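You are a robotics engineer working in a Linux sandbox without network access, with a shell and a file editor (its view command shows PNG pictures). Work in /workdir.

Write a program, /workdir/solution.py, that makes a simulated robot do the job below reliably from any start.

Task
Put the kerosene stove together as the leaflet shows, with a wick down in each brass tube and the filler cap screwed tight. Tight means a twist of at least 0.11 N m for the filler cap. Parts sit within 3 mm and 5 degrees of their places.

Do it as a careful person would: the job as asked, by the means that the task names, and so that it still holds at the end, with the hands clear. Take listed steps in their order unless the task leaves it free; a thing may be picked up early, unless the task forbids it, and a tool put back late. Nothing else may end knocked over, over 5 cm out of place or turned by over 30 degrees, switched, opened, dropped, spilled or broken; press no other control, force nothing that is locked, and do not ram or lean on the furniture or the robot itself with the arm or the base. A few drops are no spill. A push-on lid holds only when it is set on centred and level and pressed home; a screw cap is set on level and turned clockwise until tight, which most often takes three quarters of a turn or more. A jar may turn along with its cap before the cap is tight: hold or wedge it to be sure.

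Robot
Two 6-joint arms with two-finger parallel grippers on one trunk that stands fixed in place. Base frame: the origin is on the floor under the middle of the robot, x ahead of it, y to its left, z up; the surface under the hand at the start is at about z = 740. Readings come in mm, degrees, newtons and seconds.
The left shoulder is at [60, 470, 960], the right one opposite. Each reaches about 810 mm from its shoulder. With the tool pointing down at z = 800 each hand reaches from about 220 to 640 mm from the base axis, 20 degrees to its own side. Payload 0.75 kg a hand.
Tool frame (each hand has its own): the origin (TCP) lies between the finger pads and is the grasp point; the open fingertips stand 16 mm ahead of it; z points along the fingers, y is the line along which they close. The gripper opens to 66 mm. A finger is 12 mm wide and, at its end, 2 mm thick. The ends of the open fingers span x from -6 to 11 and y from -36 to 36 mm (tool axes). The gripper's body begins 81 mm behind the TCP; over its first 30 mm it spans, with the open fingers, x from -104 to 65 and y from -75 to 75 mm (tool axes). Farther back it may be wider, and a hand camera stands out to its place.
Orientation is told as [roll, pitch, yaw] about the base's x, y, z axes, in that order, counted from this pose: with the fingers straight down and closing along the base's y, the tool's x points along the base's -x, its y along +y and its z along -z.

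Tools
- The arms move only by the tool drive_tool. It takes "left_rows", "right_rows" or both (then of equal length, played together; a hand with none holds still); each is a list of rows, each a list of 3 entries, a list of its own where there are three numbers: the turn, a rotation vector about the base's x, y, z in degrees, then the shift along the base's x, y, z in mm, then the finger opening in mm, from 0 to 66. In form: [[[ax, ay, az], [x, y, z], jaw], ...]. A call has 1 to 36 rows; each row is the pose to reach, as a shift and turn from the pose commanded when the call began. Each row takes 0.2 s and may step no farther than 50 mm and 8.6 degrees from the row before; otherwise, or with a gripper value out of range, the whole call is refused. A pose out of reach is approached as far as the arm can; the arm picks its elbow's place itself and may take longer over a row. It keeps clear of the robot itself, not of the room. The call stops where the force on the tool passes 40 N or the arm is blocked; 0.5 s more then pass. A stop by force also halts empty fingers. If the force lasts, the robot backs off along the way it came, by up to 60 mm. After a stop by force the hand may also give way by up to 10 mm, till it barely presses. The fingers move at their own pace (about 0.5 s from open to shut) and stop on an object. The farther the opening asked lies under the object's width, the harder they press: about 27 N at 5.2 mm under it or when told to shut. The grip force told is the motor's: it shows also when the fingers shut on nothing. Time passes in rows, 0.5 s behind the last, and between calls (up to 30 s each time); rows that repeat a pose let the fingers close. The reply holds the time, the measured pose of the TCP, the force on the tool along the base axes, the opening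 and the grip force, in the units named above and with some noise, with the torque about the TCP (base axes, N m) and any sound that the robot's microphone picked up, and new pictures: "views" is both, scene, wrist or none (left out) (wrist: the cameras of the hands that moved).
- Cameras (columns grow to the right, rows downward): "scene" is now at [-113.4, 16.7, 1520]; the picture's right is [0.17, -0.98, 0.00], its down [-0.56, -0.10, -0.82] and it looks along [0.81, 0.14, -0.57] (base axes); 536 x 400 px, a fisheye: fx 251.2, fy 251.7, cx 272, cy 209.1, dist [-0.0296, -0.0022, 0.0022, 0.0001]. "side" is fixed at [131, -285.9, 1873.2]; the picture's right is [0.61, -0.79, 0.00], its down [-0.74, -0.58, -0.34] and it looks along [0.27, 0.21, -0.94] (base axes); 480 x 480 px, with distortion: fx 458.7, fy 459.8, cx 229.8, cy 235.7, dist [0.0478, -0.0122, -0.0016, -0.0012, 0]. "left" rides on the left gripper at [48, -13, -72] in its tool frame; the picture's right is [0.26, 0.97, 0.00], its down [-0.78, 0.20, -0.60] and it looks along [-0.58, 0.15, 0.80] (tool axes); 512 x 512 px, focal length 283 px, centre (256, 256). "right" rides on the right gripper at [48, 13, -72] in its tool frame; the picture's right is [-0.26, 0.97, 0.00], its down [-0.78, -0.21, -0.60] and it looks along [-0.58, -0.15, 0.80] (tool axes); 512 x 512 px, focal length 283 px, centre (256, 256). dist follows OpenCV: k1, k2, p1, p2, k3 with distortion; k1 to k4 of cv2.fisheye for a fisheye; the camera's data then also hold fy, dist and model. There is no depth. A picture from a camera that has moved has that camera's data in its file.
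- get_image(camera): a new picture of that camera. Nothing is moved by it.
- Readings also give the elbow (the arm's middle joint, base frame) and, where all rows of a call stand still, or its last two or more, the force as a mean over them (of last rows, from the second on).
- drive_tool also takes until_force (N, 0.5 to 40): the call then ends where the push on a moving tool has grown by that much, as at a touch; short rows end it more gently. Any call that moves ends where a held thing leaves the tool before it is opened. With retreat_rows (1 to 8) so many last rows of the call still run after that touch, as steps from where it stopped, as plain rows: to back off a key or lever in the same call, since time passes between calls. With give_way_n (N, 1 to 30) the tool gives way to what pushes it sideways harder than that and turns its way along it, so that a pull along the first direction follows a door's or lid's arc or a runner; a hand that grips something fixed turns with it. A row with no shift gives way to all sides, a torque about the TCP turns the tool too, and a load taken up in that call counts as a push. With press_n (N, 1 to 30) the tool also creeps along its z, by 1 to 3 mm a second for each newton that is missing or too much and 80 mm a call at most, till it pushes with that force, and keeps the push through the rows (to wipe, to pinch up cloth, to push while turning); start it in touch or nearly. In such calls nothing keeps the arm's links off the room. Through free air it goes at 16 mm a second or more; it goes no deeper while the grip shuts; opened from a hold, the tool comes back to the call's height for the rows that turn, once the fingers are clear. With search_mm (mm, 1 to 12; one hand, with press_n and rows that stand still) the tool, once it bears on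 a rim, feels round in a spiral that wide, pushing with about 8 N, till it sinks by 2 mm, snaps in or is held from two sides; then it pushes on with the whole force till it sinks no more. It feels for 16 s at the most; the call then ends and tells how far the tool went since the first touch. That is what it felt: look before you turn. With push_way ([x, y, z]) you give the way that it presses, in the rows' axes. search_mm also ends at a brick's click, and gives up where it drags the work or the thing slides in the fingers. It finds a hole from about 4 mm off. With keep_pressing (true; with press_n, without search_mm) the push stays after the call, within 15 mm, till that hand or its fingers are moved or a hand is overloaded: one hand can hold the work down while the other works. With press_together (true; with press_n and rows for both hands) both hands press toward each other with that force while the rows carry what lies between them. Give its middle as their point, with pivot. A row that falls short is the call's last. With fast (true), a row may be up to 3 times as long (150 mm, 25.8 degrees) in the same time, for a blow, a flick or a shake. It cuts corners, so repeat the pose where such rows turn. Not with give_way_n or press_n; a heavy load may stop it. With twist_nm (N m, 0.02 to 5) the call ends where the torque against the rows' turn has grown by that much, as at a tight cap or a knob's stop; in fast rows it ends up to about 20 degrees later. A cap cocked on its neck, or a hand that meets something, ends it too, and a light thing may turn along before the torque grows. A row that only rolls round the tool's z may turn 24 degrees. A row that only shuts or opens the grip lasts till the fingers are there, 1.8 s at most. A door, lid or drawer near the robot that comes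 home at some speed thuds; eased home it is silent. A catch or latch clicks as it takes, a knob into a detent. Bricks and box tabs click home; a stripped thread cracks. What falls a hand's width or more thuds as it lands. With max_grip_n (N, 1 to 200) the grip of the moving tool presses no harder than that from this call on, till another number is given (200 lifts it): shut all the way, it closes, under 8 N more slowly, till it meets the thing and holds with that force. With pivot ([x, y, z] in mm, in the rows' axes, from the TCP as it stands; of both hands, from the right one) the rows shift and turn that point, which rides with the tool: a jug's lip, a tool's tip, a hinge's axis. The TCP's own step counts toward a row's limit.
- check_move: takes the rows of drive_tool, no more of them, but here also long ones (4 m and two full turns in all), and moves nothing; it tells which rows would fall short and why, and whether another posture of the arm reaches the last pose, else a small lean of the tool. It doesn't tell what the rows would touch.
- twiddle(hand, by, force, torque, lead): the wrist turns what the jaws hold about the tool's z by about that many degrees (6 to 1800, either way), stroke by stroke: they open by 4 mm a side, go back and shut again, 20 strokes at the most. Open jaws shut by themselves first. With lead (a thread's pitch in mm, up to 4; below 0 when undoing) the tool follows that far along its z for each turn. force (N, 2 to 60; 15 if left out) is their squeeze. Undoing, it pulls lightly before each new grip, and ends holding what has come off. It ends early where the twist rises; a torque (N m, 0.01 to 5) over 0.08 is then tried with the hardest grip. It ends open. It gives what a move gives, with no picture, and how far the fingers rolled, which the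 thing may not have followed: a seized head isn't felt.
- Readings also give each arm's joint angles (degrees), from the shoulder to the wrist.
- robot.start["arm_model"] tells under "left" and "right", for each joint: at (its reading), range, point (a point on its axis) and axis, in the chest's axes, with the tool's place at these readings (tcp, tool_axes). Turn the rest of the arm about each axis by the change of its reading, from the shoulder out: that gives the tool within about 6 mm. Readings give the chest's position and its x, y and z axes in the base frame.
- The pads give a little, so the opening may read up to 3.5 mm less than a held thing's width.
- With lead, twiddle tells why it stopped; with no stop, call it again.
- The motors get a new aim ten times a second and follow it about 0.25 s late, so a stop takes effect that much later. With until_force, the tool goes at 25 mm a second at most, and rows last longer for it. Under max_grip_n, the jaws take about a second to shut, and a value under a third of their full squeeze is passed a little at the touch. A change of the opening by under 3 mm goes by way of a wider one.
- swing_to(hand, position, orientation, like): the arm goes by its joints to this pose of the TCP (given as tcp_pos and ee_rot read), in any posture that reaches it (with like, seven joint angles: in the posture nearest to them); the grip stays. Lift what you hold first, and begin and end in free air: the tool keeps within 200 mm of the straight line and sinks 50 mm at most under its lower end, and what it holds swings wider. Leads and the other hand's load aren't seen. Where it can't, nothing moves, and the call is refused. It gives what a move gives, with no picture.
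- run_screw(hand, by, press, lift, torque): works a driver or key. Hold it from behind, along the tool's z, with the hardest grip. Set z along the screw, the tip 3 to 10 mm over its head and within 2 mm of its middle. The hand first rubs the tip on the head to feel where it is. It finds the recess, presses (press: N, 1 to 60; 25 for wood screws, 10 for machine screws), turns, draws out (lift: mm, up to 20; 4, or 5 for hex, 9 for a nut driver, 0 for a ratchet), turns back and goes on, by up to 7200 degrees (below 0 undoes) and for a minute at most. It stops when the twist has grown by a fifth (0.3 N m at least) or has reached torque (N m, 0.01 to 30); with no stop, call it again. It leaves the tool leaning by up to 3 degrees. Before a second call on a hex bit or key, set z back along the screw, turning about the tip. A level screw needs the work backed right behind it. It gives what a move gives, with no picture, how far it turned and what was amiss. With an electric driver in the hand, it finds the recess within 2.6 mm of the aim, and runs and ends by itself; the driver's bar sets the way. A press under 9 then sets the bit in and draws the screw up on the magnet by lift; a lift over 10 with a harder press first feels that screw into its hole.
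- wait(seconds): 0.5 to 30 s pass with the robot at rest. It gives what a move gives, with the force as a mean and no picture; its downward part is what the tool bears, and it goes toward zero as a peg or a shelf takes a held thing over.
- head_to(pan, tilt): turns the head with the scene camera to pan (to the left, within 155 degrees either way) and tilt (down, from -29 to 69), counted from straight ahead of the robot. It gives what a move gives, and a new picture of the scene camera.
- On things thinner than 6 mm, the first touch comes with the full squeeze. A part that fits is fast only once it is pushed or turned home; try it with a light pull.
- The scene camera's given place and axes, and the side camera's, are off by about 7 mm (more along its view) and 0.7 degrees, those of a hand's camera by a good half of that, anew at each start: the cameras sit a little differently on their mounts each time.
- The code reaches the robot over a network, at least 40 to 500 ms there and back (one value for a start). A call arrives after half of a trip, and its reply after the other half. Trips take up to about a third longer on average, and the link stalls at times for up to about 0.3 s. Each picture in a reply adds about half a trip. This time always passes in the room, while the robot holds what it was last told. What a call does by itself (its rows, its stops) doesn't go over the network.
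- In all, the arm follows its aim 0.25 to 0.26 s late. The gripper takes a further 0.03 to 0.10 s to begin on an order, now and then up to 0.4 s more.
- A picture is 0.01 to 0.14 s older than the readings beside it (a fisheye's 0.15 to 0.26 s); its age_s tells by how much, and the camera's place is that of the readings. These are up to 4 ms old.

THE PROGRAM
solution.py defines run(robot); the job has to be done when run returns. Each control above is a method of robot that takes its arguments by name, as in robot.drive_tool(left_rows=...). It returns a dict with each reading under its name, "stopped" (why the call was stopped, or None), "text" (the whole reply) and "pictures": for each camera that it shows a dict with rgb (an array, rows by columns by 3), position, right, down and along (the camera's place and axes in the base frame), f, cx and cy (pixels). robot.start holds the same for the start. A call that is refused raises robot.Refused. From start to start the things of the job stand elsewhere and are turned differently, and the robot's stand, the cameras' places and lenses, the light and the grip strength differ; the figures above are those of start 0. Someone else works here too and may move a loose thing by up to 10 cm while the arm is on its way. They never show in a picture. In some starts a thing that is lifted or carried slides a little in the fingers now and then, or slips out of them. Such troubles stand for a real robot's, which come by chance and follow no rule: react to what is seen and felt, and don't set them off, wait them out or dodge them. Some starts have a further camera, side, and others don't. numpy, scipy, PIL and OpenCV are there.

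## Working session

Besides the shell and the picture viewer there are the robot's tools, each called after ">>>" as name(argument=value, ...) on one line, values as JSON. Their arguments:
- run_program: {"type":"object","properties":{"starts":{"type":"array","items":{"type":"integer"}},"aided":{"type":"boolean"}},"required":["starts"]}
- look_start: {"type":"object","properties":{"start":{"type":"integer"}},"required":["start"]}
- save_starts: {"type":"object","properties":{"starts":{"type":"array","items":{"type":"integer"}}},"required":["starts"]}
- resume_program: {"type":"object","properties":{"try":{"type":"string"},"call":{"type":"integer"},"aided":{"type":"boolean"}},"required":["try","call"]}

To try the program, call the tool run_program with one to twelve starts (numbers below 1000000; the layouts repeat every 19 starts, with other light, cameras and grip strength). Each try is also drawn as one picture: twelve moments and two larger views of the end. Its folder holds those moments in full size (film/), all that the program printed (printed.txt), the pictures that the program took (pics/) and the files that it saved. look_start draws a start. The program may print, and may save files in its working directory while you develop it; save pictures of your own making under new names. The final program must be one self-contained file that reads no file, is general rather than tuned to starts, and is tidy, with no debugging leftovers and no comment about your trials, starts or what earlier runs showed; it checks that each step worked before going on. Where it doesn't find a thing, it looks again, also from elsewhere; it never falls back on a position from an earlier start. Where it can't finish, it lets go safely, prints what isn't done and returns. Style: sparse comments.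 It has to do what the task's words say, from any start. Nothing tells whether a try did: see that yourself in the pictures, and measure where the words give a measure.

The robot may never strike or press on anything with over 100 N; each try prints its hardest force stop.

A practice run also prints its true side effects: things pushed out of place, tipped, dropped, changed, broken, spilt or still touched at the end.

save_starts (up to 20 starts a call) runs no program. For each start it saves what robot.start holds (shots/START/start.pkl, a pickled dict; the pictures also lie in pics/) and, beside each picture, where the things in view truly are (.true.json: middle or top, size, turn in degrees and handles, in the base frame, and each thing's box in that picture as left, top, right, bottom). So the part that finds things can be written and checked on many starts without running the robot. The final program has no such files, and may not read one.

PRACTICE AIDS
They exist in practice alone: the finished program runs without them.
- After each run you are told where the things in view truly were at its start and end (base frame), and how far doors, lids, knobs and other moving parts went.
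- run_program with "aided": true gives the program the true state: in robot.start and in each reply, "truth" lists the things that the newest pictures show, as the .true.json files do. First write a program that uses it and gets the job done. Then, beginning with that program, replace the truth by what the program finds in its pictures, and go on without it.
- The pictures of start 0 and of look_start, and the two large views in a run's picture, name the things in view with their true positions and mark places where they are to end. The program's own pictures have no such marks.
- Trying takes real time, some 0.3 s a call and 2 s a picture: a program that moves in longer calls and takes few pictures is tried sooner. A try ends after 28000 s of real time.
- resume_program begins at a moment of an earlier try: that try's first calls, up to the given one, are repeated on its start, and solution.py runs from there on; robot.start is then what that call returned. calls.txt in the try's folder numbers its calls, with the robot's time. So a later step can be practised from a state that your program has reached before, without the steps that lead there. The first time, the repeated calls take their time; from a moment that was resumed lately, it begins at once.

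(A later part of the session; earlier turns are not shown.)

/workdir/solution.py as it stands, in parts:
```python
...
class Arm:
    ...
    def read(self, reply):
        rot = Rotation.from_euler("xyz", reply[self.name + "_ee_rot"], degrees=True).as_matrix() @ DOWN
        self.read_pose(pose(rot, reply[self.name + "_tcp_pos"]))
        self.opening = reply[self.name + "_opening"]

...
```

```bash
cd /workdir; cut -c1-210 runs/037_start314/log.txt | grep -v -E "match (tank|heat|wick block|pan|wide|narrow)" | head -190; cat dev/pv.py dev/vv.py
```

```text
[0] SURVEY
[3] FIND tank .
[5]   see tank ok 0.69/1 n521 [ 0.9 -0.1  0.  12.1  0.1  1.4]
[5]   = recognize True [527.2 -84.9 740. ] y179 
[5] FIND heat shield .
[8]   see heat shield ok 0.80/8 n183 [ -5.7   0.1   1.6 -16.2 -17.2  16.4]
[8]   = recognize True [608.8 128.1 740. ] y2 
[8] FIND wick block .
[10]   see wick block ok 0.81/5 n221 [ -0.1  -1.    0.1  -3.2 -13.7   1.6]
[10]   = recognize True [366.6 141.8 740. ] y-94 
[10] FIND pan support .
[13]   see pan support ok 0.54/1 n225 [-0.1  0.   0.   8.4  9.8  1.1]
[13]   = recognize True [ 488.3 -341.3  740. ] y97 
[13] FIND wide sleeve .
[16]   see wide sleeve ok 0.76/3 n156 [ -0.3   0.3  -0.3 -13.7   9.7  -1.5]
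[16]   = recognize True [407.3 300.  740. ] y-0 
[16] FIND narrow sleeve .
[19]   see narrow sleeve ok 0.71/1 n75 [-0.2  0.1  0.1 -6.9  6.8 -0.4]
[19]   = recognize True [ 326.6 -319.1  740. ] y0 
[19] FIND filler cap .
[24]   = weigh 0.57/n54 0.51/n48
[24]   = make_out True at [436.8  85.8 747.2] -> [421.3  97.7 747.3] lean 0 axis [-0. -0.  1.] 
[24] CALIBRATE right
[27]   see heat shield ok 0.68/2 n130 [ -0.2  -0.1  -1.1   9.  -14.   -0.5]
[27]   see wick block ok 0.69/11 n174 [-0.1 -0.   3.1 -5.2 -0.1 -0.6]
[27]   see pan support ok 0.59/2 n79 [-0.1 -0.  -0.   1.1 -3.6 -0.1]
[27]   see filler cap NO 0.25/0 n54 [-0.  -0.  -0.   0.8 -0.2 -0.1]
[27]   see tank ok 0.67/1 n541 [-0.1  0.   0.   0.6 -0.5  0.2]
[29]   see heat shield ok 0.67/2 n191 [-0.3 -0.3 -0.   1.9 -3.9 -1.1]
[29]   see tank ok 0.69/2 n525 [-0.2 -0.2  0.1 -0.4  0.2 -0.3]
[31]   = calibrate_mount True [-0.1 -0.2  0.3 -1.2  2.9  3.1]
[31]   see pan support ok 0.64/1 n113 [-0.2 -0.1  0.   1.2 -1.3  0.1]
[31]   see tank ok 0.72/4 n496 [ 0.1 -0.1  0.1  0.7 -0.9 -0.1]
[33]   see heat shield ok 0.73/0 n121 [-0.1 -0.  -0.   0.1 -0.9 -0.6]
[33]   see pan support ok 0.63/1 n53 [ 0.  -0.1 -0.   0.5  0.2 -0.5]
[33]   see filler cap NO 0.23/0 n54 [-0.  -0.  -0.  -0.3  0.5  0.1]
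[33]   see tank ok 0.71/1 n495 [-0.1  0.   0.   0.   0.2 -0. ]
[33] CALIBRATE left
[36]   see heat shield ok 0.81/1 n121 [ 0.  -0.3 -0.1  1.6 -0.5  1.4]
[36]   see pan support ok 0.69/2 n81 [ 0.   0.1 -0.2  0.5  2.3  1.2]
[36]   see narrow sleeve NO 0.50/1 n51 [-0.  -0.  -0.1  0.6  1.5 -0.3]
[36]   see tank ok 0.76/8 n485 [ 0.1  0.  -0.   0.1 -1.2  0.3]
[38]   see heat shield ok 0.81/7 n139 [-0.2  0.5 -0.8 -3.1 -5.1 -5.4]
[38]   see pan support ok 0.68/4 n101 [ 0.   0.  -0.2 -0.1  3.4  0.9]
[38]   see tank ok 0.76/7 n446 [-0.1  0.3  0.1  0.4  0.3 -0.2]
[40]   = calibrate_mount True [ 0.1 -0.  -0.2 -2.2 -6.9  0.9]
[40]   see heat shield ok 0.71/2 n42 [-0.1 -0.3 -0.1  2.3 -0.4  1.1]
[40]   see pan support ok 0.53/1 n128 [ 0.1  0.  -0.2  0.6  1.7  0.5]
[40]   see tank ok 0.77/20 n459 [ 0.1 -0.1 -0.  -0.6 -1.1 -0.1]
[42]   see heat shield ok 0.75/1 n62 [ 0.2  0.2  0.1 -0.8  1.6 -0.9]
[42]   see pan support ok 0.62/1 n166 [-0.   0.2  0.1 -0.4 -0.3  1.3]
[42]   see tank ok 0.76/1 n388 [ 0.   0.1  0.  -0.1 -0.1 -0.1]
[42] TAKE filler cap <2.33 left t20 a160>
[45]   see wick block ok 0.78/16 n219 [ 0.7 -0.5 -0.4  4.3  7.  -0.1]
[45]   see filler cap ok 0.42/0 n23 [-0.   0.   0.  -0.   0.3 -0. ]
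[47]   see wick block ok 0.55/2 n106 [ 0.1 -0.  -0.  -1.2 -0.3 -0.2]
[47]   see filler cap NO 0.22/2 n48 [ 0.1  0.1 -0.  -0.8  0.1  0.3]
[47]   see filler cap ok 0.41/1 n50 [ 0.1  0.   0.  -0.8  2.2  1.8]
[47] TROUBLE in take the filler cap is the other way round
[47] RECOVER
[48]   stopped: stopped in row 31 (left hand): the arm was blocked; the commanded pose is now the measured one
[48] SET_RIGHT filler cap [[91.2  0.  65. ]]
[48] TROUBLE in set_right the filler cap is out of reach
[48] RECOVER
[49] FIND filler cap
[56]   = weigh 0.57/n42 0.45/n41
[56]   = make_out True at [437.1  85.9 747.2] -> [410.8 101.1 747.3] lean 0 axis [-0.  0.  1.] 
[56] TAKE filler cap <5.23 left t20 a160>
[59]   see wick block ok 0.76/8 n219 [ 0.3 -0.  -0.4  0.6  3.5  0.4]
[59]   see filler cap ok 0.35/0 n31 [-0.1  0.   0.   0.2  0.4 -0. ]
[61]   see wick block ok 0.52/3 n111 [ 0.1  0.   0.  -1.3 -0.6 -0.4]
[61]   see filler cap NO 0.25/1 n49 [ 0.1  0.1 -0.  -0.6  0.1  0.2]
[61]   see filler cap ok 0.41/1 n49 [ 0.  -0.   0.  -0.4  2.4  1.7]
[68]   see wick block ok 0.62/5 n99 [-0.   0.   0.1 -0.3 -0.7 -2.5]
[68]   see filler cap NO 0.17/1 n47 [ 0.  -0.  -0.   0.1  0.4 -0. ]
[68]   see filler cap NO 0.35/1 n44 [ 0.  -0.  -0.  -2.9  2.9 -1.2]
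[68] TROUBLE in take the filler cap is not where it was
[68] RECOVER
[70] FIND filler cap
[77]   = weigh 0.57/n43 0.44/n42
[77]   = make_out True at [437.1  86.  747.2] -> [412.3 100.7 747.3] lean 0 axis [0. 0. 1.] 
[77] TAKE filler cap <6.97 left t20 a160>
[80]   see wick block ok 0.79/2 n219 [-0.1  0.2 -0.3 -1.6  0.4  0.2]
[80]   see filler cap ok 0.41/1 n22 [-0.1  0.   0.  -0.   0.6 -0. ]
[82]   see wick block ok 0.54/1 n102 [ 0.1 -0.1  0.2 -0.  -0.6 -0.3]
[82]   see filler cap NO 0.26/2 n50 [ 0.1  0.1 -0.  -0.8  0.1  0.3]
[82]   see filler cap ok 0.40/1 n48 [-0.2  0.  -0.  -1.6  2.5  1.2]
[86]   see wick block ok 0.64/3 n98 [-0.2  0.   0.1 -0.4 -0.7 -2.1]
[86]   see filler cap NO 0.13/1 n48 [-0.1 -0.  -0.   0.1 -0.6  0. ]
[86]   see filler cap NO 0.29/3 n48 [-0.  -0.1  0.  -0.1  0.3  3.4]
[86] TROUBLE in take the filler cap is not where it was
[86] RECOVER
[87] FIND filler cap
[94]   = weigh 0.58/n42 0.54/n41
[94]   = make_out True at [436.9  86.  747.3] -> [412.3 100.8 747.3] lean 0 axis [-0.  0.  1.] 
[94] TAKE filler cap <10.07 left t20 a160>
[97]   see wick block ok 0.78/1 n220 [ 0.   0.1 -0.2 -0.9  0.9 -0. ]
[97]   see filler cap ok 0.49/0 n23 [-0.   0.   0.  -0.1  0.3 -0. ]
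[99]   see wick block ok 0.51/1 n101 [ 0.1 -0.   0.1 -0.4 -0.5 -0.4]
[99]   see filler cap NO 0.25/1 n51 [ 0.1 -0.1  0.   0.1 -0.1 -0.3]
[99]   see filler cap ok 0.40/1 n48 [-0.1 -0.   0.  -1.1  3.3  1.1]
[99] TROUBLE in take the filler cap is the other way round
[99] RECOVER
[100] SET_RIGHT filler cap [[91.2  0.  65. ]]
[100] TROUBLE in set_right the filler cap is out of reach
[100] RECOVER
[100] FIND filler cap
[107]   = weigh 0.59/n42 0.52/n41
[107]   = make_out True at [437.   86.1 747.2] -> [412.8 100.4 747.3] lean 0 axis [0. 0. 1.] 
[107] TAKE filler cap <14.26 left t20 a160>
[110]   see wick block ok 0.78/2 n219 [ 0.1  0.1 -0.2 -1.   1.1  0.2]
[110]   see filler cap ok 0.45/0 n19 [-0.   0.   0.  -0.   0.3 -0. ]
[112]   see wick block ok 0.53/1 n100 [ 0.   0.   0.1 -0.1 -0.5 -0.3]
[112]   see filler cap NO 0.19/1 n49 [ 0.   0.  -0.  -0.4  0.1  0.1]
[112]   see filler cap ok 0.40/1 n48 [-0.   0.1 -0.  -0.8  2.5  1.6]
[115]   see wick block ok 0.62/5 n98 [ 0.   0.   0.1 -0.  -0.7 -2.6]
[115]   see filler cap NO 0.30/0 n47 [ 0.1 -0.1 -0.  -0.3  0.2 -0.1]
[115]   see filler cap ok 0.36/0 n44 [-0.   0.   0.  -2.3 -1.2  0.2]
[119]   jaw 0 op 28.0 grip 33 F[ 1.8 -1.  -0.4] T[ 0.  3. -2.]
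[120] SET_ASIDE left [340. -45. 740.]
[123]   = watch [-187.  -130.9  173.5] t35 y102
[125]   = weigh 0.08/n13 0.37/n28
[125] TROUBLE in gauge the filler cap does not sit in the fingers as it should
[129]   jaw 40 op 39.9 grip 0 F[-0.3  1.5  0.5] T[2. 5. 4.]
[130] TAKE filler cap <0.24 right t0 a280>
[134]   see wick block ok 0.49/5 n63 [-0.2  0.4  0.3 -3.6 -2.5  1.8]
[134]   see filler cap ok 0.49/0 n53 [-0.   0.   0.1 -1.5 -1.6 -0. ]
[136]   see filler cap ok 0.46/1 n54 [-0.   0.  -0.   0.1  1.2 -0.1]
[136] TROUBLE in take the filler cap is the other way round
[136] RECOVER
[137] SET_RIGHT filler cap [[91.2  0.  65. ]]
[137] TAKE filler cap <5.73 right t140 a340>
[139]   see tank ok 0.70/1 n386 [ 0.1  0.4  0.1 -2.4 -0.3  2.3]
[139]   see filler cap ok 0.49/2 n79 [ 0.1 -0.1 -0.  -2.8 -2.6  0. ]
[141]   see filler cap ok 0.34/3 n80 [-0.   0.1  0.1  1.7  1.  -0. ]
[146]   see filler cap ok 0.31/0 n80 [ 0.1  0.   0.  -0.1  0.2 -0.3]
[150]   jaw 0 op 28.8 grip 33 F[0.6 1.8 0.4] T[ 4. -2.  2.]
[151] SET_ASIDE right [ 358.6 -156.3  754.4]
[155]   = watch [-196.3   51.2  166.3] t35 y-139
[157]   = weigh 0.93/n10 0.62/n54
[157]   = gauge op 28.8 F[-0.7 -1.2  0.5] pad [-0.2  0.2  5. ] tilt 140.0 lean 90.5 [ 358.4 -157.8  787.2] 
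[163]   = weigh 0.94/n13 0.65/n54
[163]   = gauge op 28.8 F[-1.1  0.3  0.8] pad [-0.2  0.2  5. ] tilt 140.4 lean 90.2 [ 359.6 -155.4  762.9] 
[170]   = weigh 0.82/n14 0.69/n54
[170]   = gauge op 28.8 F[-3.1 -2.2  1.8] pad [-0.2  0.2  5. ] tilt 140.4 lean 89.8 [ 358.3 -155.5  753.5] 
[171]   jaw 40 op 39.5 grip 0 F[-0.4 -0.4 -0.5] T[-3.  2.  6.]
[172] SET_RIGHT filler cap [[91.2  0.  65. ]]
[172] TAKE filler cap <2.56 right t40 a180>
[177]   see narrow sleeve ok 0.44/3 n90 [ 0.3 -0.2  0.3  4.1  2.4 -2.1]
[179]   see filler cap ok 0.56/1 n54 [-0.2  0.   0.   0.5 -1.8  0.5]
[185]   see filler cap ok 0.69/1 n52 [ 0.  -0.1  0.  -0.2 -0.5  0.3]
[186]   jaw 0 op 28.7 grip 33 F[-0.8 -0.5  0.7] T[0. 0. 2.]
[187] SET_ASIDE right [355.   0. 740.]
[190]   = watch [ 34.8 223.  170.8] t35 y77
[191]   see wick block ok 0.27/11 n205 [-0.4  0.1 -0.2 -0.9 -4.7 -0.6]
[192]   = weigh 0.00/n0 0.47/n32
[192]   = gauge op 28.7 F[0.3 0.3 0.2] pad [ 0.7 -0.1  9.5] tilt 39.8 lean 0.4 [354.    1.4 775.1] 
[196]   see wick block ok 0.27/0 n204 [-0.  -0.   0.1 -0.1 -0.1  0.2]
[197]   = weigh 0.00/n0 0.50/n31
[197]   = gauge op 28.7 F[ 1.6  2.1 -3.3] pad [ 0.8 -0.2  9.4] tilt 39.3 lean 0.3 [355.3   0.7 747.3] 
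[201]   see wick block ok 0.27/0 n204 [-0.  -0.   0.1 -0.1 -0.1  0.1]
[202]   = weigh 0.00/n0 0.55/n32
[202]   = gauge op 28.7 F[-2.  -4.3  3.3] pad [ 0.9 -0.3  9.2] tilt 39.1 lean 0.4 [354.9  -0.  740.3] 
[203]   jaw 40 op 39.7 grip 0 F[-1.3 -0.5  1. ] T[-3. -4.  0.]
[204] TAKE filler cap <0.41 right t10 a60>
[208]   see wick block ok 0.51/4 n105 [-0.2  0.3  0.2 -2.6 -1.8  1. ]
[208]   see filler cap ok 0.53/0 n54 [-0.   0.  -0.  -0.5 -1.8 -0. ]
[210]   see filler cap NO 0.29/1 n54 [ 0.  -0.   0.  -0.5 -0.7 -0.7]
[210]   see filler cap ok 0.48/1 n54 [ 0.   0.   0.  -0.3 -0.1 -2.1]
[217]   see filler cap ok 0.51/1 n54 [-0.2  0.   0.   0.3  0.6 -0.7]
[218]   jaw 0 op 28.8 grip 33 F[-0.7 -1.   0.6] T[ 3. -7.  1.]
[219] SET_IN right [91.2  0.  65. ] 130
[221]   see tank ok 0.62/1 n256 [ 0.  -0.   0.   0.2 -0.3  0.6]
[223]   = watch [-26.1 139.1 115.4] t35 y-96
[224]   see tank ok 0.72/2 n375 [ 0.2 -0.2 -0.2  1.2  0.7  0.1]
[225]   see tank ok 0.70/2 n220 [ 0.1 -0.1  0.   0.8 -0.3 -0.7]
[225]   = weigh 0.53/n18 0.74/n31
[225]   = gauge op 28.8 F[-0.3  0.4  0.7] pad [-0.3 -0.2 10.8] tilt 10.2 lean 0.1 [428.1 -80.  849.7] 
[227]   see tank ok 0.74/1 n323 [ 0.1  0.  -0.  -0.1  0.   0. ]
[228]   see tank ok 0.69/1 n191 [ 0.   0.  -0.   0.2 -0.2 -0.2]
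[228]   = weigh 0.83/n11 0.71/n31
[228]   = gauge op 28.8 F[-2.1 -1.2  0.1] pad [-0.2 -0.  10.3] tilt 10.2 lean 0.4 [429.3 -78.2 819.5] 
[235]   jaw 40 op 39.7 grip 0 F[-0.3  0.4  1.1] T[-9.  1.  3.]
[237]   see tank ok 0.68/0 n378 [ 0.  -0.  -0.  -0.   0.1  0. ]
[237]   see filler cap ok 0.86/0 n54 [ 0.3 -1.5  0.   0.   0.3  1. ]
[237]   = check_seat 
[237] SCREW <1.57 right t30 a210> 60
[240]   see tank ok 0.73/3 n386 [-0.2 -0.   0.   0.9 -0.4 -0.9]
[242]   see tank ok 0.61/3 n230 [-0.1 -0.   0.   0.9 -0.4 -0.7]
[245]   see tank ok 0.58/1 n209 [-0.1  0.1  0.   0.1 -0.  -0.2]
# python3 dev/pv.py run cols name[:x,y,w] ...  raw pictures
import sys,cv2,numpy as np,glob
run=sys.argv[1]; cols=int(sys.argv[2]); ims=[]
for n in sys.argv[3:]:
    crop=None
    if ':' in n: n,c=n.split(':'); crop=[int(x) for x in c.split(',')]
    f=glob.glob(f'/workdir/runs/{run}/pics/{int(n):03d}_*.png')[0]
    im=cv2.imread(f); im=(255*(im/255)**.75).astype(np.uint8)
    if crop: x,y,w=crop; im=im[y:y+w,x:x+w]
    s=min(1500//cols,640); im=cv2.resize(im,(s,s),interpolation=cv2.INTER_AREA if im.shape[0]>s else cv2.INTER_CUBIC)
    cv2.putText(im,f.split('/')[-1][:-4],(4,16),0,.55,(0,255,255),2); ims.append(im)
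while len(ims)%cols: ims.append(0*ims[0])
cv2.imwrite('/workdir/tmp/m.png',np.vstack([np.hstack(ims[r:r+cols]) for r in range(0,len(ims),cols)]))
# python3 dev/vv.py run cols n n n ...  (overlay pictures; 'r12' = raw picture of call 12)
import sys,cv2,numpy as np,glob
run=sys.argv[1]; cols=int(sys.argv[2]); ims=[]
for n in sys.argv[3:]:
    crop=None
    if ':' in n: n,c=n.split(':'); crop=[int(x) for x in c.split(',')]
    im=cv2.imread(f'/workdir/runs/{run}/v{int(n):04d}.jpg')
    if crop: x,y,w=crop; im=im[y:y+w,x:x+w]
    s=min(1500//cols,640); ims.append(cv2.resize(im,(s,s),interpolation=cv2.INTER_AREA if im.shape[0]>s else cv2.INTER_CUBIC))
while len(ims)%cols: ims.append(0*ims[0])
cv2.imwrite('/workdir/tmp/m.png',np.vstack([np.hstack(ims[r:r+cols]) for r in range(0,len(ims),cols)]))
```

```bash
cd /workdir; grep -n "^48\b" runs/037_start314/calls.txt | cut -c1-300; sed -n 112,115p runs/037_start314/calls.txt | cut -c1-250; cmp solution.py tmp/final_038.py && echo same; grep -n -E "open\(|imwrite|truth|pickle" solution.py; python3 - <<'E'
import ast,collections,re
s=open('/workdir/solution.py').read(); t=ast.parse(s)
names=[n.name for n in ast.walk(t) if isinstance(n,(ast.FunctionDef,ast.ClassDef))]
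names+=[x.id for n in t.body if isinstance(n,ast.Assign) for tg in n.targets for x in ast.walk(tg) if isinstance(x,ast.Name)]
print([n for n in names if len(re.findall(r'\b'+n+r'\b',s))<2])
E
```

```text
48:48 181.0 s drive_tool
112 403.3 s get_image
113 410.6 s drive_tool
114 412.7 s drive_tool
115 420.8 s drive_tool
same
['run']
```

>>> run_program(starts=[400,401,402,403,404,405,406,407,408,409,410,411])

```text
start 400: the program ran to its end; ended at 1262 s after 558 calls; force stops 0; side effects: none; picture: runs/038_start400/film.png
truly, at the start (base frame, mm): stove tank middle [487.0, -101.0, 841.0], turned -180.0 degrees; stove wick middle [339.0, 184.0, 774.0], turned -106.0 degrees; stove wick middle [329.0, 149.0, 774.0], turned -106.0 degrees; stove wick middle [319.0, 114.0, 774.0], turned -106.0 degrees; stove wick middle [377.0, 173.0, 774.0], turned -106.0 degrees; stove wick middle [368.0, 138.0, 774.0], turned -106.0 degrees; stove wick middle [358.0, 103.0, 774.0], turned -106.0 degrees; narrow pierced sleeve middle [311.0, -153.0, 776.0], turned -46.0 degrees; wide pierced sleeve middle [521.0, 338.0, 778.0], turned 85.0 degrees; heat shield middle [510.0, 125.0, 786.0], turned 96.0 degrees; pan support middle [487.0, -346.0, 751.0], turned 89.0 degrees; filler cap middle [342.0, 40.0, 748.0], turned 180.0 degrees; wick block middle [348.0, 144.0, 753.0], turned -106.0 degrees; leaflet middle [719.0, -78.0, 873.0], turned -90.0 degrees
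truly, at the end (base frame, mm): stove tank middle [438.0, -74.0, 841.0], turned -178.0 degrees; stove wick middle [456.0, -102.0, 840.0], turned -79.0 degrees; stove wick middle [472.0, -73.0, 840.0], turned -133.0 degrees; stove wick middle [423.0, -103.0, 840.0], turned -128.0 degrees; stove wick middle [455.0, -44.0, 840.0], turned -79.0 degrees; stove wick middle [421.0, -45.0, 840.0], turned -90.0 degrees; stove wick middle [405.0, -74.0, 840.0], turned -116.0 degrees; narrow pierced sleeve middle [438.0, -74.0, 868.0], turned -56.0 degrees; wide pierced sleeve middle [438.0, -74.0, 870.0], turned -3.0 degrees; heat shield middle [438.0, -73.0, 878.0], turned 119.0 degrees; pan support middle [439.0, -86.0, 941.0], turned -178.0 degrees; filler cap middle [435.0, 18.0, 807.0], turned -142.0 degrees; steaming tube middle [455.0, 610.0, 802.0], turned -90.0 degrees; tube cap middle [344.0, 536.0, 755.0], turned -90.0 degrees; tube cap middle [332.0, 628.0, 755.0], turned -90.0 degrees; steaming tube middle [560.0, 580.0, 802.0], turned -90.0 degrees
Trouble: the pan support does not go down into its place
The stove is put together.

start 401: the program ran to its end; ended at 1177 s after 540 calls; force stops 0; side effects: none; picture: runs/038_start401/film.png
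truly, at the start (base frame, mm): stove tank middle [498.0, -13.0, 841.0], turned 176.0 degrees; stove wick middle [325.0, 280.0, 774.0], turned -116.0 degrees; stove wick middle [309.0, 248.0, 774.0], turned -116.0 degrees; stove wick middle [294.0, 215.0, 774.0], turned -116.0 degrees; stove wick middle [361.0, 262.0, 774.0], turned -116.0 degrees; stove wick middle [345.0, 230.0, 774.0], turned -116.0 degrees; stove wick middle [330.0, 198.0, 774.0], turned -116.0 degrees; narrow pierced sleeve middle [286.0, 95.0, 776.0], turned -83.0 degrees; wide pierced sleeve middle [378.0, 500.0, 778.0], turned -42.0 degrees; heat shield middle [500.0, 252.0, 786.0], turned 64.0 degrees; pan support middle [446.0, -248.0, 751.0], turned 85.0 degrees; filler cap middle [302.0, 366.0, 748.0], turned 76.0 degrees; wick block middle [327.0, 239.0, 753.0], turned -116.0 degrees; tube cap middle [344.0, 636.0, 755.0], turned -90.0 degrees; steaming tube middle [560.0, 680.0, 802.0], turned -90.0 degrees; steaming tube middle [455.0, 710.0, 802.0], turned -90.0 degrees
truly, at the end (base frame, mm): stove tank middle [495.0, -8.0, 841.0], turned 177.0 degrees; stove wick middle [477.0, -37.0, 840.0], turned -152.0 degrees; stove wick middle [513.0, 21.0, 840.0], turned 176.0 degrees; stove wick middle [510.0, -38.0, 840.0], turned -172.0 degrees; stove wick middle [479.0, 22.0, 840.0], turned -87.0 degrees; stove wick middle [529.0, -10.0, 840.0], turned -93.0 degrees; stove wick middle [461.0, -7.0, 840.0], turned -154.0 degrees; narrow pierced sleeve middle [494.0, -8.0, 868.0], turned -77.0 degrees; wide pierced sleeve middle [494.0, -7.0, 870.0], turned -133.0 degrees; heat shield middle [494.0, -8.0, 878.0], turned -13.0 degrees; pan support middle [494.0, -21.0, 941.0],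 turned 177.0 degrees; filler cap middle [499.0, 84.0, 807.0], turned 94.0 degrees; tube cap middle [344.0, 636.0, 755.0], turned -90.0 degrees; steaming tube middle [455.0, 710.0, 802.0], turned -90.0 degrees; tube cap middle [332.0, 728.0, 755.0], turned -90.0 degrees; steaming tube middle [560.0, 680.0, 802.0], turned -90.0 degrees
The stove is put together.

start 402: the program ran to its end; ended at 1429 s after 625 calls; force stops 0; side effects: none; picture: runs/038_start402/film.png
truly, at the start (base frame, mm): stove tank middle [545.0, -99.0, 841.0], turned -86.0 degrees; stove wick middle [352.0, 142.0, 774.0], turned -108.0 degrees; stove wick middle [340.0, 108.0, 774.0], turned -108.0 degrees; stove wick middle [329.0, 74.0, 774.0], turned -108.0 degrees; stove wick middle [389.0, 130.0, 774.0], turned -108.0 degrees; stove wick middle [378.0, 96.0, 774.0], turned -108.0 degrees; stove wick middle [367.0, 62.0, 774.0], turned -108.0 degrees; narrow pierced sleeve middle [362.0, -192.0, 776.0], turned 170.0 degrees; wide pierced sleeve middle [463.0, 316.0, 778.0], turned -102.0 degrees; heat shield middle [583.0, 144.0, 786.0], turned -8.0 degrees; pan support middle [523.0, -413.0, 751.0], turned 35.0 degrees; filler cap middle [368.0, 235.0, 748.0], turned 52.0 degrees; wick block middle [359.0, 102.0, 753.0], turned -108.0 degrees; leaflet middle [789.0, -80.0, 873.0], turned -90.0 degrees; tube cap middle [394.0, 486.0, 755.0], turned -90.0 degrees
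truly, at the end (base frame, mm): stove tank middle [552.0, -107.0, 841.0], turned -82.0 degrees; stove wick middle [547.0, -73.0, 840.0], turned -140.0 degrees; stove wick middle [520.0, -94.0, 840.0], turned -121.0 degrees; stove wick middle [525.0, -128.0, 840.0], turned -150.0 degrees; stove wick middle [578.0, -86.0, 840.0], turned -139.0 degrees; stove wick middle [583.0, -119.0, 840.0], turned -152.0 degrees; stove wick middle [556.0, -141.0, 840.0], turned 178.0 degrees; narrow pierced sleeve middle [552.0, -107.0, 868.0], turned 128.0 degrees; wide pierced sleeve middle [552.0, -106.0, 870.0], turned 161.0 degrees; heat shield middle [551.0, -107.0, 878.0], turned -3.0 degrees; pan support middle [543.0, -97.0, 941.0], turned 38.0 degrees; filler cap middle [460.0, -120.0, 807.0], turned -57.0 degrees; tube cap middle [394.0, 486.0, 755.0], turned -90.0 degrees; steaming tube middle [505.0, 560.0, 802.0], turned -90.0 degrees; tube cap middle [382.0, 578.0, 755.0], turned -90.0 degrees; tube cap middle [370.0, 670.0, 755.0], turned -90.0 degrees
The stove is put together.

start 403: the program ran to its end; ended at 1221 s after 575 calls; force stops 0; side effects: none; picture: runs/038_start403/film.png
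truly, at the start (base frame, mm): stove tank middle [524.0, -48.0, 841.0], turned 165.0 degrees; stove wick middle [352.0, 218.0, 774.0], turned -95.0 degrees; stove wick middle [349.0, 182.0, 774.0], turned -95.0 degrees; stove wick middle [346.0, 146.0, 774.0], turned -95.0 degrees; stove wick middle [392.0, 215.0, 774.0], turned -95.0 degrees; stove wick middle [389.0, 179.0, 774.0], turned -95.0 degrees; stove wick middle [386.0, 143.0, 774.0], turned -95.0 degrees; narrow pierced sleeve middle [361.0, -284.0, 776.0], turned -171.0 degrees; wide pierced sleeve middle [555.0, 428.0, 778.0], turned -7.0 degrees; heat shield middle [543.0, 221.0, 786.0], turned 123.0 degrees; pan support middle [533.0, -336.0, 751.0], turned 158.0 degrees; filler cap middle [323.0, -157.0, 748.0], turned 21.0 degrees; wick block middle [369.0, 180.0, 753.0], turned -95.0 degrees; tube cap middle [394.0, 536.0, 755.0], turned -90.0 degrees
truly, at the end (base frame, mm): stove tank middle [467.0, 12.0, 841.0], turned 169.0 degrees; stove wick middle [489.0, 38.0, 840.0], turned -64.0 degrees; stove wick middle [456.0, 44.0, 840.0], turned -81.0 degrees; stove wick middle [478.0, -20.0, 840.0], turned -43.0 degrees; stove wick middle [434.0, 17.0, 840.0], turned -101.0 degrees; stove wick middle [445.0, -14.0, 840.0], turned -61.0 degrees; stove wick middle [500.0, 5.0, 840.0], turned -61.0 degrees; narrow pierced sleeve middle [467.0, 12.0, 868.0], turned 169.0 degrees; wide pierced sleeve middle [467.0, 12.0, 870.0], turned -92.0 degrees; heat shield middle [467.0, 12.0, 878.0], turned 133.0 degrees; pan support middle [465.0, -2.0, 941.0], turned 169.0 degrees; filler cap middle [484.0, 102.0, 807.0], turned 24.0 degrees; tube cap middle [394.0, 536.0, 755.0], turned -90.0 degrees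; steaming tube middle [505.0, 610.0, 802.0], turned -90.0 degrees; tube cap middle [382.0, 628.0, 755.0], turned -90.0 degrees; tube cap middle [370.0, 720.0, 755.0], turned -90.0 degrees
The stove is put together.

start 404: the program ran to its end; ended at 1696 s after 616 calls; force stops 0; side effects: none; picture: runs/038_start404/film.png
truly, at the start (base frame, mm): stove tank middle [463.0, -77.0, 841.0], turned -91.0 degrees; stove wick middle [295.0, 216.0, 774.0], turned -75.0 degrees; stove wick middle [304.0, 181.0, 774.0], turned -75.0 degrees; stove wick middle [314.0, 146.0, 774.0], turned -75.0 degrees; stove wick middle [334.0, 226.0, 774.0], turned -75.0 degrees; stove wick middle [343.0, 191.0, 774.0], turned -75.0 degrees; stove wick middle [352.0, 156.0, 774.0], turned -75.0 degrees; narrow pierced sleeve middle [290.0, -87.0, 776.0], turned 165.0 degrees; wide pierced sleeve middle [519.0, 331.0, 778.0], turned 11.0 degrees; heat shield middle [553.0, 129.0, 786.0], turned -94.0 degrees; pan support middle [487.0, -348.0, 751.0], turned 166.0 degrees; filler cap middle [303.0, 83.0, 748.0], turned -156.0 degrees; wick block middle [324.0, 186.0, 753.0], turned -75.0 degrees; tube cap middle [344.0, 486.0, 755.0], turned -90.0 degrees; steaming tube middle [455.0, 560.0, 802.0], turned -90.0 degrees; steaming tube middle [560.0, 530.0, 802.0], turned -90.0 degrees
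truly, at the end (base frame, mm): stove tank middle [461.0, -80.0, 841.0], turned -90.0 degrees; stove wick middle [431.0, -97.0, 840.0], turned -46.0 degrees; stove wick middle [490.0, -63.0, 840.0], turned -112.0 degrees; stove wick middle [461.0, -46.0, 840.0], turned -89.0 degrees; stove wick middle [461.0, -114.0, 840.0], turned -39.0 degrees; stove wick middle [431.0, -62.0, 840.0], turned -81.0 degrees; stove wick middle [491.0, -97.0, 840.0], turned -31.0 degrees; narrow pierced sleeve middle [462.0, -79.0, 868.0], turned 145.0 degrees; wide pierced sleeve middle [461.0, -80.0, 870.0], turned 49.0 degrees; heat shield middle [460.0, -80.0, 878.0], turned -32.0 degrees; pan support middle [473.0, -80.0, 941.0], turned -90.0 degrees; filler cap middle [369.0, -80.0, 807.0], turned 156.0 degrees; steaming tube middle [455.0, 560.0, 802.0], turned -90.0 degrees; tube cap middle [344.0, 486.0, 755.0], turned -90.0 degrees; tube cap middle [332.0, 578.0, 755.0], turned -90.0 degrees; tube cap middle [320.0, 670.0, 755.0], turned -90.0 degrees
Trouble: the left arm was stopped: stopped in row 11 (left hand): the held thing left the tool; the commanded pose is now the measured one
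The stove is put together.

start 405: the program ran to its end; ended at 1418 s after 615 calls; force stops 0; side effects: none; picture: runs/038_start405/film.png
truly, at the start (base frame, mm): stove tank middle [516.0, -168.0, 841.0], turned -63.0 degrees; stove wick middle [376.0, 97.0, 774.0], turned -92.0 degrees; stove wick middle [375.0, 61.0, 774.0], turned -92.0 degrees; stove wick middle [374.0, 25.0, 774.0], turned -92.0 degrees; stove wick middle [416.0, 96.0, 774.0], turned -92.0 degrees; stove wick middle [415.0, 60.0, 774.0], turned -92.0 degrees; stove wick middle [414.0, 24.0, 774.0], turned -92.0 degrees; narrow pierced sleeve middle [333.0, -386.0, 776.0], turned 78.0 degrees; wide pierced sleeve middle [381.0, 308.0, 778.0], turned -64.0 degrees; heat shield middle [539.0, 111.0, 786.0], turned -28.0 degrees; pan support middle [645.0, -459.0, 751.0], turned -85.0 degrees; filler cap middle [405.0, 186.0, 748.0], turned -143.0 degrees; wick block middle [395.0, 60.0, 753.0], turned -92.0 degrees; tube cap middle [394.0, 436.0, 755.0], turned -90.0 degrees
truly, at the end (base frame, mm): stove tank middle [512.0, -169.0, 841.0], turned -64.0 degrees; stove wick middle [494.0, -197.0, 840.0], turned -109.0 degrees; stove wick middle [546.0, -171.0, 840.0], turned -130.0 degrees; stove wick middle [531.0, -140.0, 840.0], turned -87.0 degrees; stove wick middle [496.0, -138.0, 840.0], turned -125.0 degrees; stove wick middle [479.0, -167.0, 840.0], turned -114.0 degrees; stove wick middle [527.0, -199.0, 840.0], turned -84.0 degrees; narrow pierced sleeve middle [511.0, -169.0, 868.0], turned 64.0 degrees; wide pierced sleeve middle [511.0, -169.0, 870.0], turned -87.0 degrees; heat shield middle [511.0, -169.0, 878.0], turned 6.0 degrees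; pan support middle [523.0, -163.0, 941.0], turned -64.0 degrees; filler cap middle [430.0, -209.0, 807.0], turned 174.0 degrees; steaming tube middle [505.0, 510.0, 802.0], turned -90.0 degrees; tube cap middle [382.0, 528.0, 755.0], turned -90.0 degrees; tube cap middle [394.0, 436.0, 755.0], turned -90.0 degrees; tube cap middle [370.0, 620.0, 755.0], turned -90.0 degrees
The stove is put together.

start 406: the program ran to its end; ended at 1192 s after 555 calls; force stops 0; side effects: none; picture: runs/038_start406/film.png
truly, at the start (base frame, mm): stove tank middle [542.0, -93.0, 841.0], turned -84.0 degrees; stove wick middle [451.0, 235.0, 774.0], turned -117.0 degrees; stove wick middle [435.0, 203.0, 774.0], turned -117.0 degrees; stove wick middle [418.0, 171.0, 774.0], turned -117.0 degrees; stove wick middle [487.0, 217.0, 774.0], turned -117.0 degrees; stove wick middle [470.0, 185.0, 774.0], turned -117.0 degrees; stove wick middle [454.0, 153.0, 774.0], turned -117.0 degrees; narrow pierced sleeve middle [355.0, 40.0, 776.0], turned -27.0 degrees; wide pierced sleeve middle [635.0, 262.0, 778.0], turned 12.0 degrees; heat shield middle [610.0, 125.0, 786.0], turned -90.0 degrees; pan support middle [540.0, -354.0, 751.0], turned 18.0 degrees; filler cap middle [368.0, -210.0, 748.0], turned 116.0 degrees; wick block middle [452.0, 194.0, 753.0], turned -117.0 degrees; tube cap middle [394.0, 486.0, 755.0], turned -90.0 degrees
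truly, at the end (base frame, mm): stove tank middle [506.0, -33.0, 841.0], turned -86.0 degrees; stove wick middle [478.0, -53.0, 840.0], turned -174.0 degrees; stove wick middle [476.0, -18.0, 840.0], turned -125.0 degrees; stove wick middle [537.0, -48.0, 840.0], turned -148.0 degrees; stove wick middle [504.0, 0.0, 840.0], turned -97.0 degrees; stove wick middle [535.0, -15.0, 840.0], turned -38.0 degrees; stove wick middle [509.0, -68.0, 840.0], turned -95.0 degrees; narrow pierced sleeve middle [506.0, -33.0, 868.0], turned -44.0 degrees; wide pierced sleeve middle [506.0, -33.0, 870.0], turned -18.0 degrees; heat shield middle [507.0, -33.0, 878.0], turned -134.0 degrees; pan support middle [500.0, -46.0, 941.0], turned 154.0 degrees; filler cap middle [415.0, -39.0, 807.0], turned 79.0 degrees; tube cap middle [382.0, 578.0, 755.0], turned -90.0 degrees; tube cap middle [394.0, 486.0, 755.0], turned -90.0 degrees; steaming tube middle [505.0, 560.0, 802.0], turned -90.0 degrees; tube cap middle [370.0, 670.0, 755.0], turned -90.0 degrees
The stove is put together.

start 407: the program ran to its end; ended at 1173 s after 505 calls; force stops 0; side effects: none; picture: runs/038_start407/film.png
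truly, at the start (base frame, mm): stove tank middle [481.0, -24.0, 841.0], turned -89.0 degrees; stove wick middle [322.0, 229.0, 774.0], turned -97.0 degrees; stove wick middle [317.0, 194.0, 774.0], turned -97.0 degrees; stove wick middle [313.0, 158.0, 774.0], turned -97.0 degrees; stove wick middle [361.0, 225.0, 774.0], turned -97.0 degrees; stove wick middle [357.0, 189.0, 774.0], turned -97.0 degrees; stove wick middle [353.0, 153.0, 774.0], turned -97.0 degrees; narrow pierced sleeve middle [286.0, -147.0, 776.0], turned 13.0 degrees; wide pierced sleeve middle [532.0, 337.0, 778.0], turned 98.0 degrees; heat shield middle [560.0, 175.0, 786.0], turned -90.0 degrees; pan support middle [485.0, -292.0, 751.0], turned 173.0 degrees; filler cap middle [272.0, -48.0, 748.0], turned 25.0 degrees; wick block middle [337.0, 191.0, 753.0], turned -97.0 degrees; leaflet middle [739.0, -30.0, 873.0], turned -90.0 degrees; tube cap middle [344.0, 536.0, 755.0], turned -90.0 degrees
truly, at the end (base frame, mm): stove tank middle [476.0, -29.0, 841.0], turned -87.0 degrees; stove wick middle [507.0, -44.0, 840.0], turned -35.0 degrees; stove wick middle [479.0, -62.0, 840.0], turned -52.0 degrees; stove wick middle [504.0, -10.0, 840.0], turned -126.0 degrees; stove wick middle [448.0, -48.0, 840.0], turned -79.0 degrees; stove wick middle [445.0, -14.0, 840.0], turned -78.0 degrees; stove wick middle [474.0, 5.0, 840.0], turned -47.0 degrees; narrow pierced sleeve middle [476.0, -28.0, 868.0], turned -43.0 degrees; wide pierced sleeve middle [475.0, -29.0, 870.0], turned 18.0 degrees; heat shield middle [475.0, -29.0, 878.0], turned -148.0 degrees; pan support middle [468.0, -18.0, 941.0], turned 33.0 degrees; filler cap middle [384.0, -34.0, 807.0], turned 148.0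 degrees; steaming tube middle [455.0, 610.0, 802.0], turned -90.0 degrees; tube cap middle [344.0, 536.0, 755.0], turned -90.0 degrees; tube cap middle [332.0, 628.0, 755.0], turned -90.0 degrees; steaming tube middle [560.0, 580.0, 802.0], turned -90.0 degrees
Trouble: the pan support is not where it was
The stove is put together.

start 408: the program ran to its end; ended at 1455 s after 636 calls; force stops 0; side effects: none; picture: runs/038_start408/film.png
truly, at the start (base frame, mm): stove tank middle [501.0, -93.0, 841.0], turned -178.0 degrees; stove wick middle [404.0, 178.0, 774.0], turned -92.0 degrees; stove wick middle [403.0, 142.0, 774.0], turned -92.0 degrees; stove wick middle [401.0, 106.0, 774.0], turned -92.0 degrees; stove wick middle [444.0, 176.0, 774.0], turned -92.0 degrees; stove wick middle [443.0, 140.0, 774.0], turned -92.0 degrees; stove wick middle [441.0, 104.0, 774.0], turned -92.0 degrees; narrow pierced sleeve middle [317.0, 1.0, 776.0], turned -74.0 degrees; wide pierced sleeve middle [507.0, 351.0, 778.0], turned 158.0 degrees; heat shield middle [576.0, 160.0, 786.0], turned -86.0 degrees; pan support middle [572.0, -382.0, 751.0], turned -93.0 degrees; filler cap middle [449.0, 244.0, 748.0], turned -114.0 degrees; wick block middle [423.0, 141.0, 753.0], turned -92.0 degrees; tube cap middle [394.0, 486.0, 755.0], turned -90.0 degrees; steaming tube middle [505.0, 560.0, 802.0], turned -90.0 degrees
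truly, at the end (base frame, mm): stove tank middle [499.0, -90.0, 841.0], turned -177.0 degrees; narrow pierced sleeve middle [498.0, -90.0, 868.0], turned -90.0 degrees; wide pierced sleeve middle [498.0, -90.0, 870.0], turned 61.0 degrees; heat shield middle [499.0, -89.0, 878.0], turned -57.0 degrees; pan support middle [509.0, -83.0, 941.0], turned -57.0 degrees; filler cap middle [494.0, 2.0, 807.0], turned -100.0 degrees; steaming tube middle [505.0, 560.0, 802.0], turned -90.0 degrees; tube cap middle [394.0, 486.0, 755.0], turned -90.0 degrees; tube cap middle [382.0, 578.0, 755.0], turned -90.0 degrees; tube cap middle [370.0, 670.0, 755.0], turned -90.0 degrees; steaming tube middle [610.0, 530.0, 802.0], turned -90.0 degrees; steaming tube middle [600.0, 630.0, 802.0], turned -90.0 degrees
The stove is put together.

start 409: the program ran to its end; ended at 1495 s after 609 calls; force stops 0; side effects: none; picture: runs/038_start409/film.png
truly, at the start (base frame, mm): stove tank middle [525.0, -80.0, 841.0], turned -90.0 degrees; stove wick middle [349.0, 178.0, 774.0], turned -89.0 degrees; stove wick middle [350.0, 142.0, 774.0], turned -89.0 degrees; stove wick middle [350.0, 106.0, 774.0], turned -89.0 degrees; stove wick middle [389.0, 178.0, 774.0], turned -89.0 degrees; stove wick middle [390.0, 142.0, 774.0], turned -89.0 degrees; stove wick middle [390.0, 106.0, 774.0], turned -89.0 degrees; narrow pierced sleeve middle [323.0, -315.0, 776.0], turned 147.0 degrees; wide pierced sleeve middle [404.0, 299.0, 778.0], turned 52.0 degrees; heat shield middle [610.0, 125.0, 786.0], turned -90.0 degrees; pan support middle [488.0, -349.0, 751.0], turned -172.0 degrees; filler cap middle [463.0, 104.0, 748.0], turned 120.0 degrees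; wick block middle [370.0, 142.0, 753.0], turned -89.0 degrees; tube cap middle [394.0, 486.0, 755.0], turned -90.0 degrees
truly, at the end (base frame, mm): stove tank middle [522.0, -83.0, 841.0], turned -89.0 degrees; stove wick middle [493.0, -100.0, 840.0], turned -148.0 degrees; stove wick middle [551.0, -65.0, 840.0], turned -129.0 degrees; stove wick middle [552.0, -99.0, 840.0], turned -118.0 degrees; stove wick middle [492.0, -67.0, 840.0], turned -112.0 degrees; stove wick middle [522.0, -48.0, 840.0], turned -111.0 degrees; stove wick middle [522.0, -117.0, 840.0], turned -169.0 degrees; narrow pierced sleeve middle [521.0, -83.0, 868.0], turned -161.0 degrees; wide pierced sleeve middle [521.0, -83.0, 870.0], turned -27.0 degrees; heat shield middle [521.0, -83.0, 878.0], turned -116.0 degrees; pan support middle [535.0, -82.0, 941.0], turned -89.0 degrees; filler cap middle [430.0, -84.0, 807.0], turned -178.0 degrees; steaming tube middle [505.0, 560.0, 802.0], turned -90.0 degrees; tube cap middle [394.0, 486.0, 755.0], turned -90.0 degrees; tube cap middle [382.0, 578.0, 755.0], turned -90.0 degrees; tube cap middle [370.0, 670.0, 755.0], turned -90.0 degrees
The stove is put together.

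start 410: the program ran to its end; ended at 1251 s after 592 calls; force stops 0; side effects: none; picture: runs/038_start410/film.png
truly, at the start (base frame, mm): stove tank middle [497.0, 29.0, 841.0], turned -83.0 degrees; stove wick middle [299.0, 315.0, 774.0], turned -109.0 degrees; stove wick middle [288.0, 281.0, 774.0], turned -109.0 degrees; stove wick middle [276.0, 247.0, 774.0], turned -109.0 degrees; stove wick middle [337.0, 302.0, 774.0], turned -109.0 degrees; stove wick middle [325.0, 268.0, 774.0], turned -109.0 degrees; stove wick middle [314.0, 234.0, 774.0], turned -109.0 degrees; narrow pierced sleeve middle [301.0, -115.0, 776.0], turned -28.0 degrees; wide pierced sleeve middle [365.0, 475.0, 778.0], turned -72.0 degrees; heat shield middle [502.0, 270.0, 786.0], turned 72.0 degrees; pan support middle [398.0, -280.0, 751.0], turned 1.0 degrees; filler cap middle [293.0, 57.0, 748.0], turned 42.0 degrees; wick block middle [306.0, 274.0, 753.0], turned -109.0 degrees; tube cap middle [344.0, 586.0, 755.0], turned -90.0 degrees; steaming tube middle [455.0, 660.0, 802.0], turned -90.0 degrees; leaflet middle [739.0, 20.0, 873.0], turned -90.0 degrees
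truly, at the end (base frame, mm): stove tank middle [496.0, 30.0, 841.0], turned -83.0 degrees; stove wick middle [523.0, 50.0, 840.0], turned -145.0 degrees; stove wick middle [492.0, 63.0, 840.0], turned -55.0 degrees; stove wick middle [469.0, 9.0, 840.0], turned -62.0 degrees; stove wick middle [528.0, 16.0, 840.0], turned -85.0 degrees; stove wick middle [500.0, -4.0, 840.0], turned -84.0 degrees; stove wick middle [465.0, 43.0, 840.0], turned -133.0 degrees; narrow pierced sleeve middle [495.0, 30.0, 868.0], turned -2.0 degrees; wide pierced sleeve middle [495.0, 30.0, 870.0], turned -155.0 degrees; heat shield middle [495.0, 30.0, 878.0], turned 91.0 degrees; pan support middle [490.0, 18.0, 941.0], turned 156.0 degrees; filler cap middle [405.0, 19.0, 807.0], turned 101.0 degrees; tube cap middle [344.0, 586.0, 755.0], turned -90.0 degrees; steaming tube middle [455.0, 660.0, 802.0], turned -90.0 degrees; tube cap middle [332.0, 678.0, 755.0], turned -90.0 degrees; steaming tube middle [560.0, 630.0, 802.0], turned -90.0 degrees
Trouble: the heat shield has slipped
The stove is put together.

start 411: the program ran to its end; ended at 1365 s after 577 calls; force stops 0; side effects: none; picture: runs/038_start411/film.png
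truly, at the start (base frame, mm): stove tank middle [507.0, 17.0, 841.0], turned -87.0 degrees; stove wick middle [325.0, 323.0, 774.0], turned -89.0 degrees; stove wick middle [326.0, 287.0, 774.0], turned -89.0 degrees; stove wick middle [326.0, 251.0, 774.0], turned -89.0 degrees; stove wick middle [365.0, 324.0, 774.0], turned -89.0 degrees; stove wick middle [366.0, 288.0, 774.0], turned -89.0 degrees; stove wick middle [366.0, 252.0, 774.0], turned -89.0 degrees; narrow pierced sleeve middle [330.0, -78.0, 776.0], turned -95.0 degrees; wide pierced sleeve middle [522.0, 455.0, 778.0], turned -92.0 degrees; heat shield middle [515.0, 254.0, 786.0], turned -114.0 degrees; pan support middle [431.0, -249.0, 751.0], turned -168.0 degrees; filler cap middle [274.0, 187.0, 748.0], turned 153.0 degrees; wick block middle [346.0, 288.0, 753.0], turned -89.0 degrees; tube cap middle [344.0, 586.0, 755.0], turned -90.0 degrees; leaflet middle [739.0, 20.0, 873.0], turned -90.0 degrees; steaming tube middle [455.0, 660.0, 802.0], turned -90.0 degrees
truly, at the end (base frame, mm): stove tank middle [505.0, 20.0, 841.0], turned -89.0 degrees; stove wick middle [505.0, 54.0, 840.0], turned -53.0 degrees; stove wick middle [506.0, -14.0, 840.0], turned -57.0 degrees; stove wick middle [477.0, 2.0, 840.0], turned -49.0 degrees; stove wick middle [535.0, 3.0, 840.0], turned -59.0 degrees; stove wick middle [535.0, 37.0, 840.0], turned -27.0 degrees; stove wick middle [476.0, 36.0, 840.0], turned -21.0 degrees; narrow pierced sleeve middle [506.0, 19.0, 868.0], turned -63.0 degrees; wide pierced sleeve middle [505.0, 19.0, 870.0], turned -172.0 degrees; heat shield middle [505.0, 20.0, 878.0], turned -81.0 degrees; pan support middle [518.0, 20.0, 941.0], turned -89.0 degrees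; filler cap middle [413.0, 18.0, 807.0], turned -126.0 degrees; tube cap middle [344.0, 586.0, 755.0], turned -90.0 degrees; steaming tube middle [455.0, 660.0, 802.0], turned -90.0 degrees; tube cap middle [332.0, 678.0, 755.0], turned -90.0 degrees; steaming tube middle [560.0, 630.0, 802.0], turned -90.0 degrees
The stove is put together.
```

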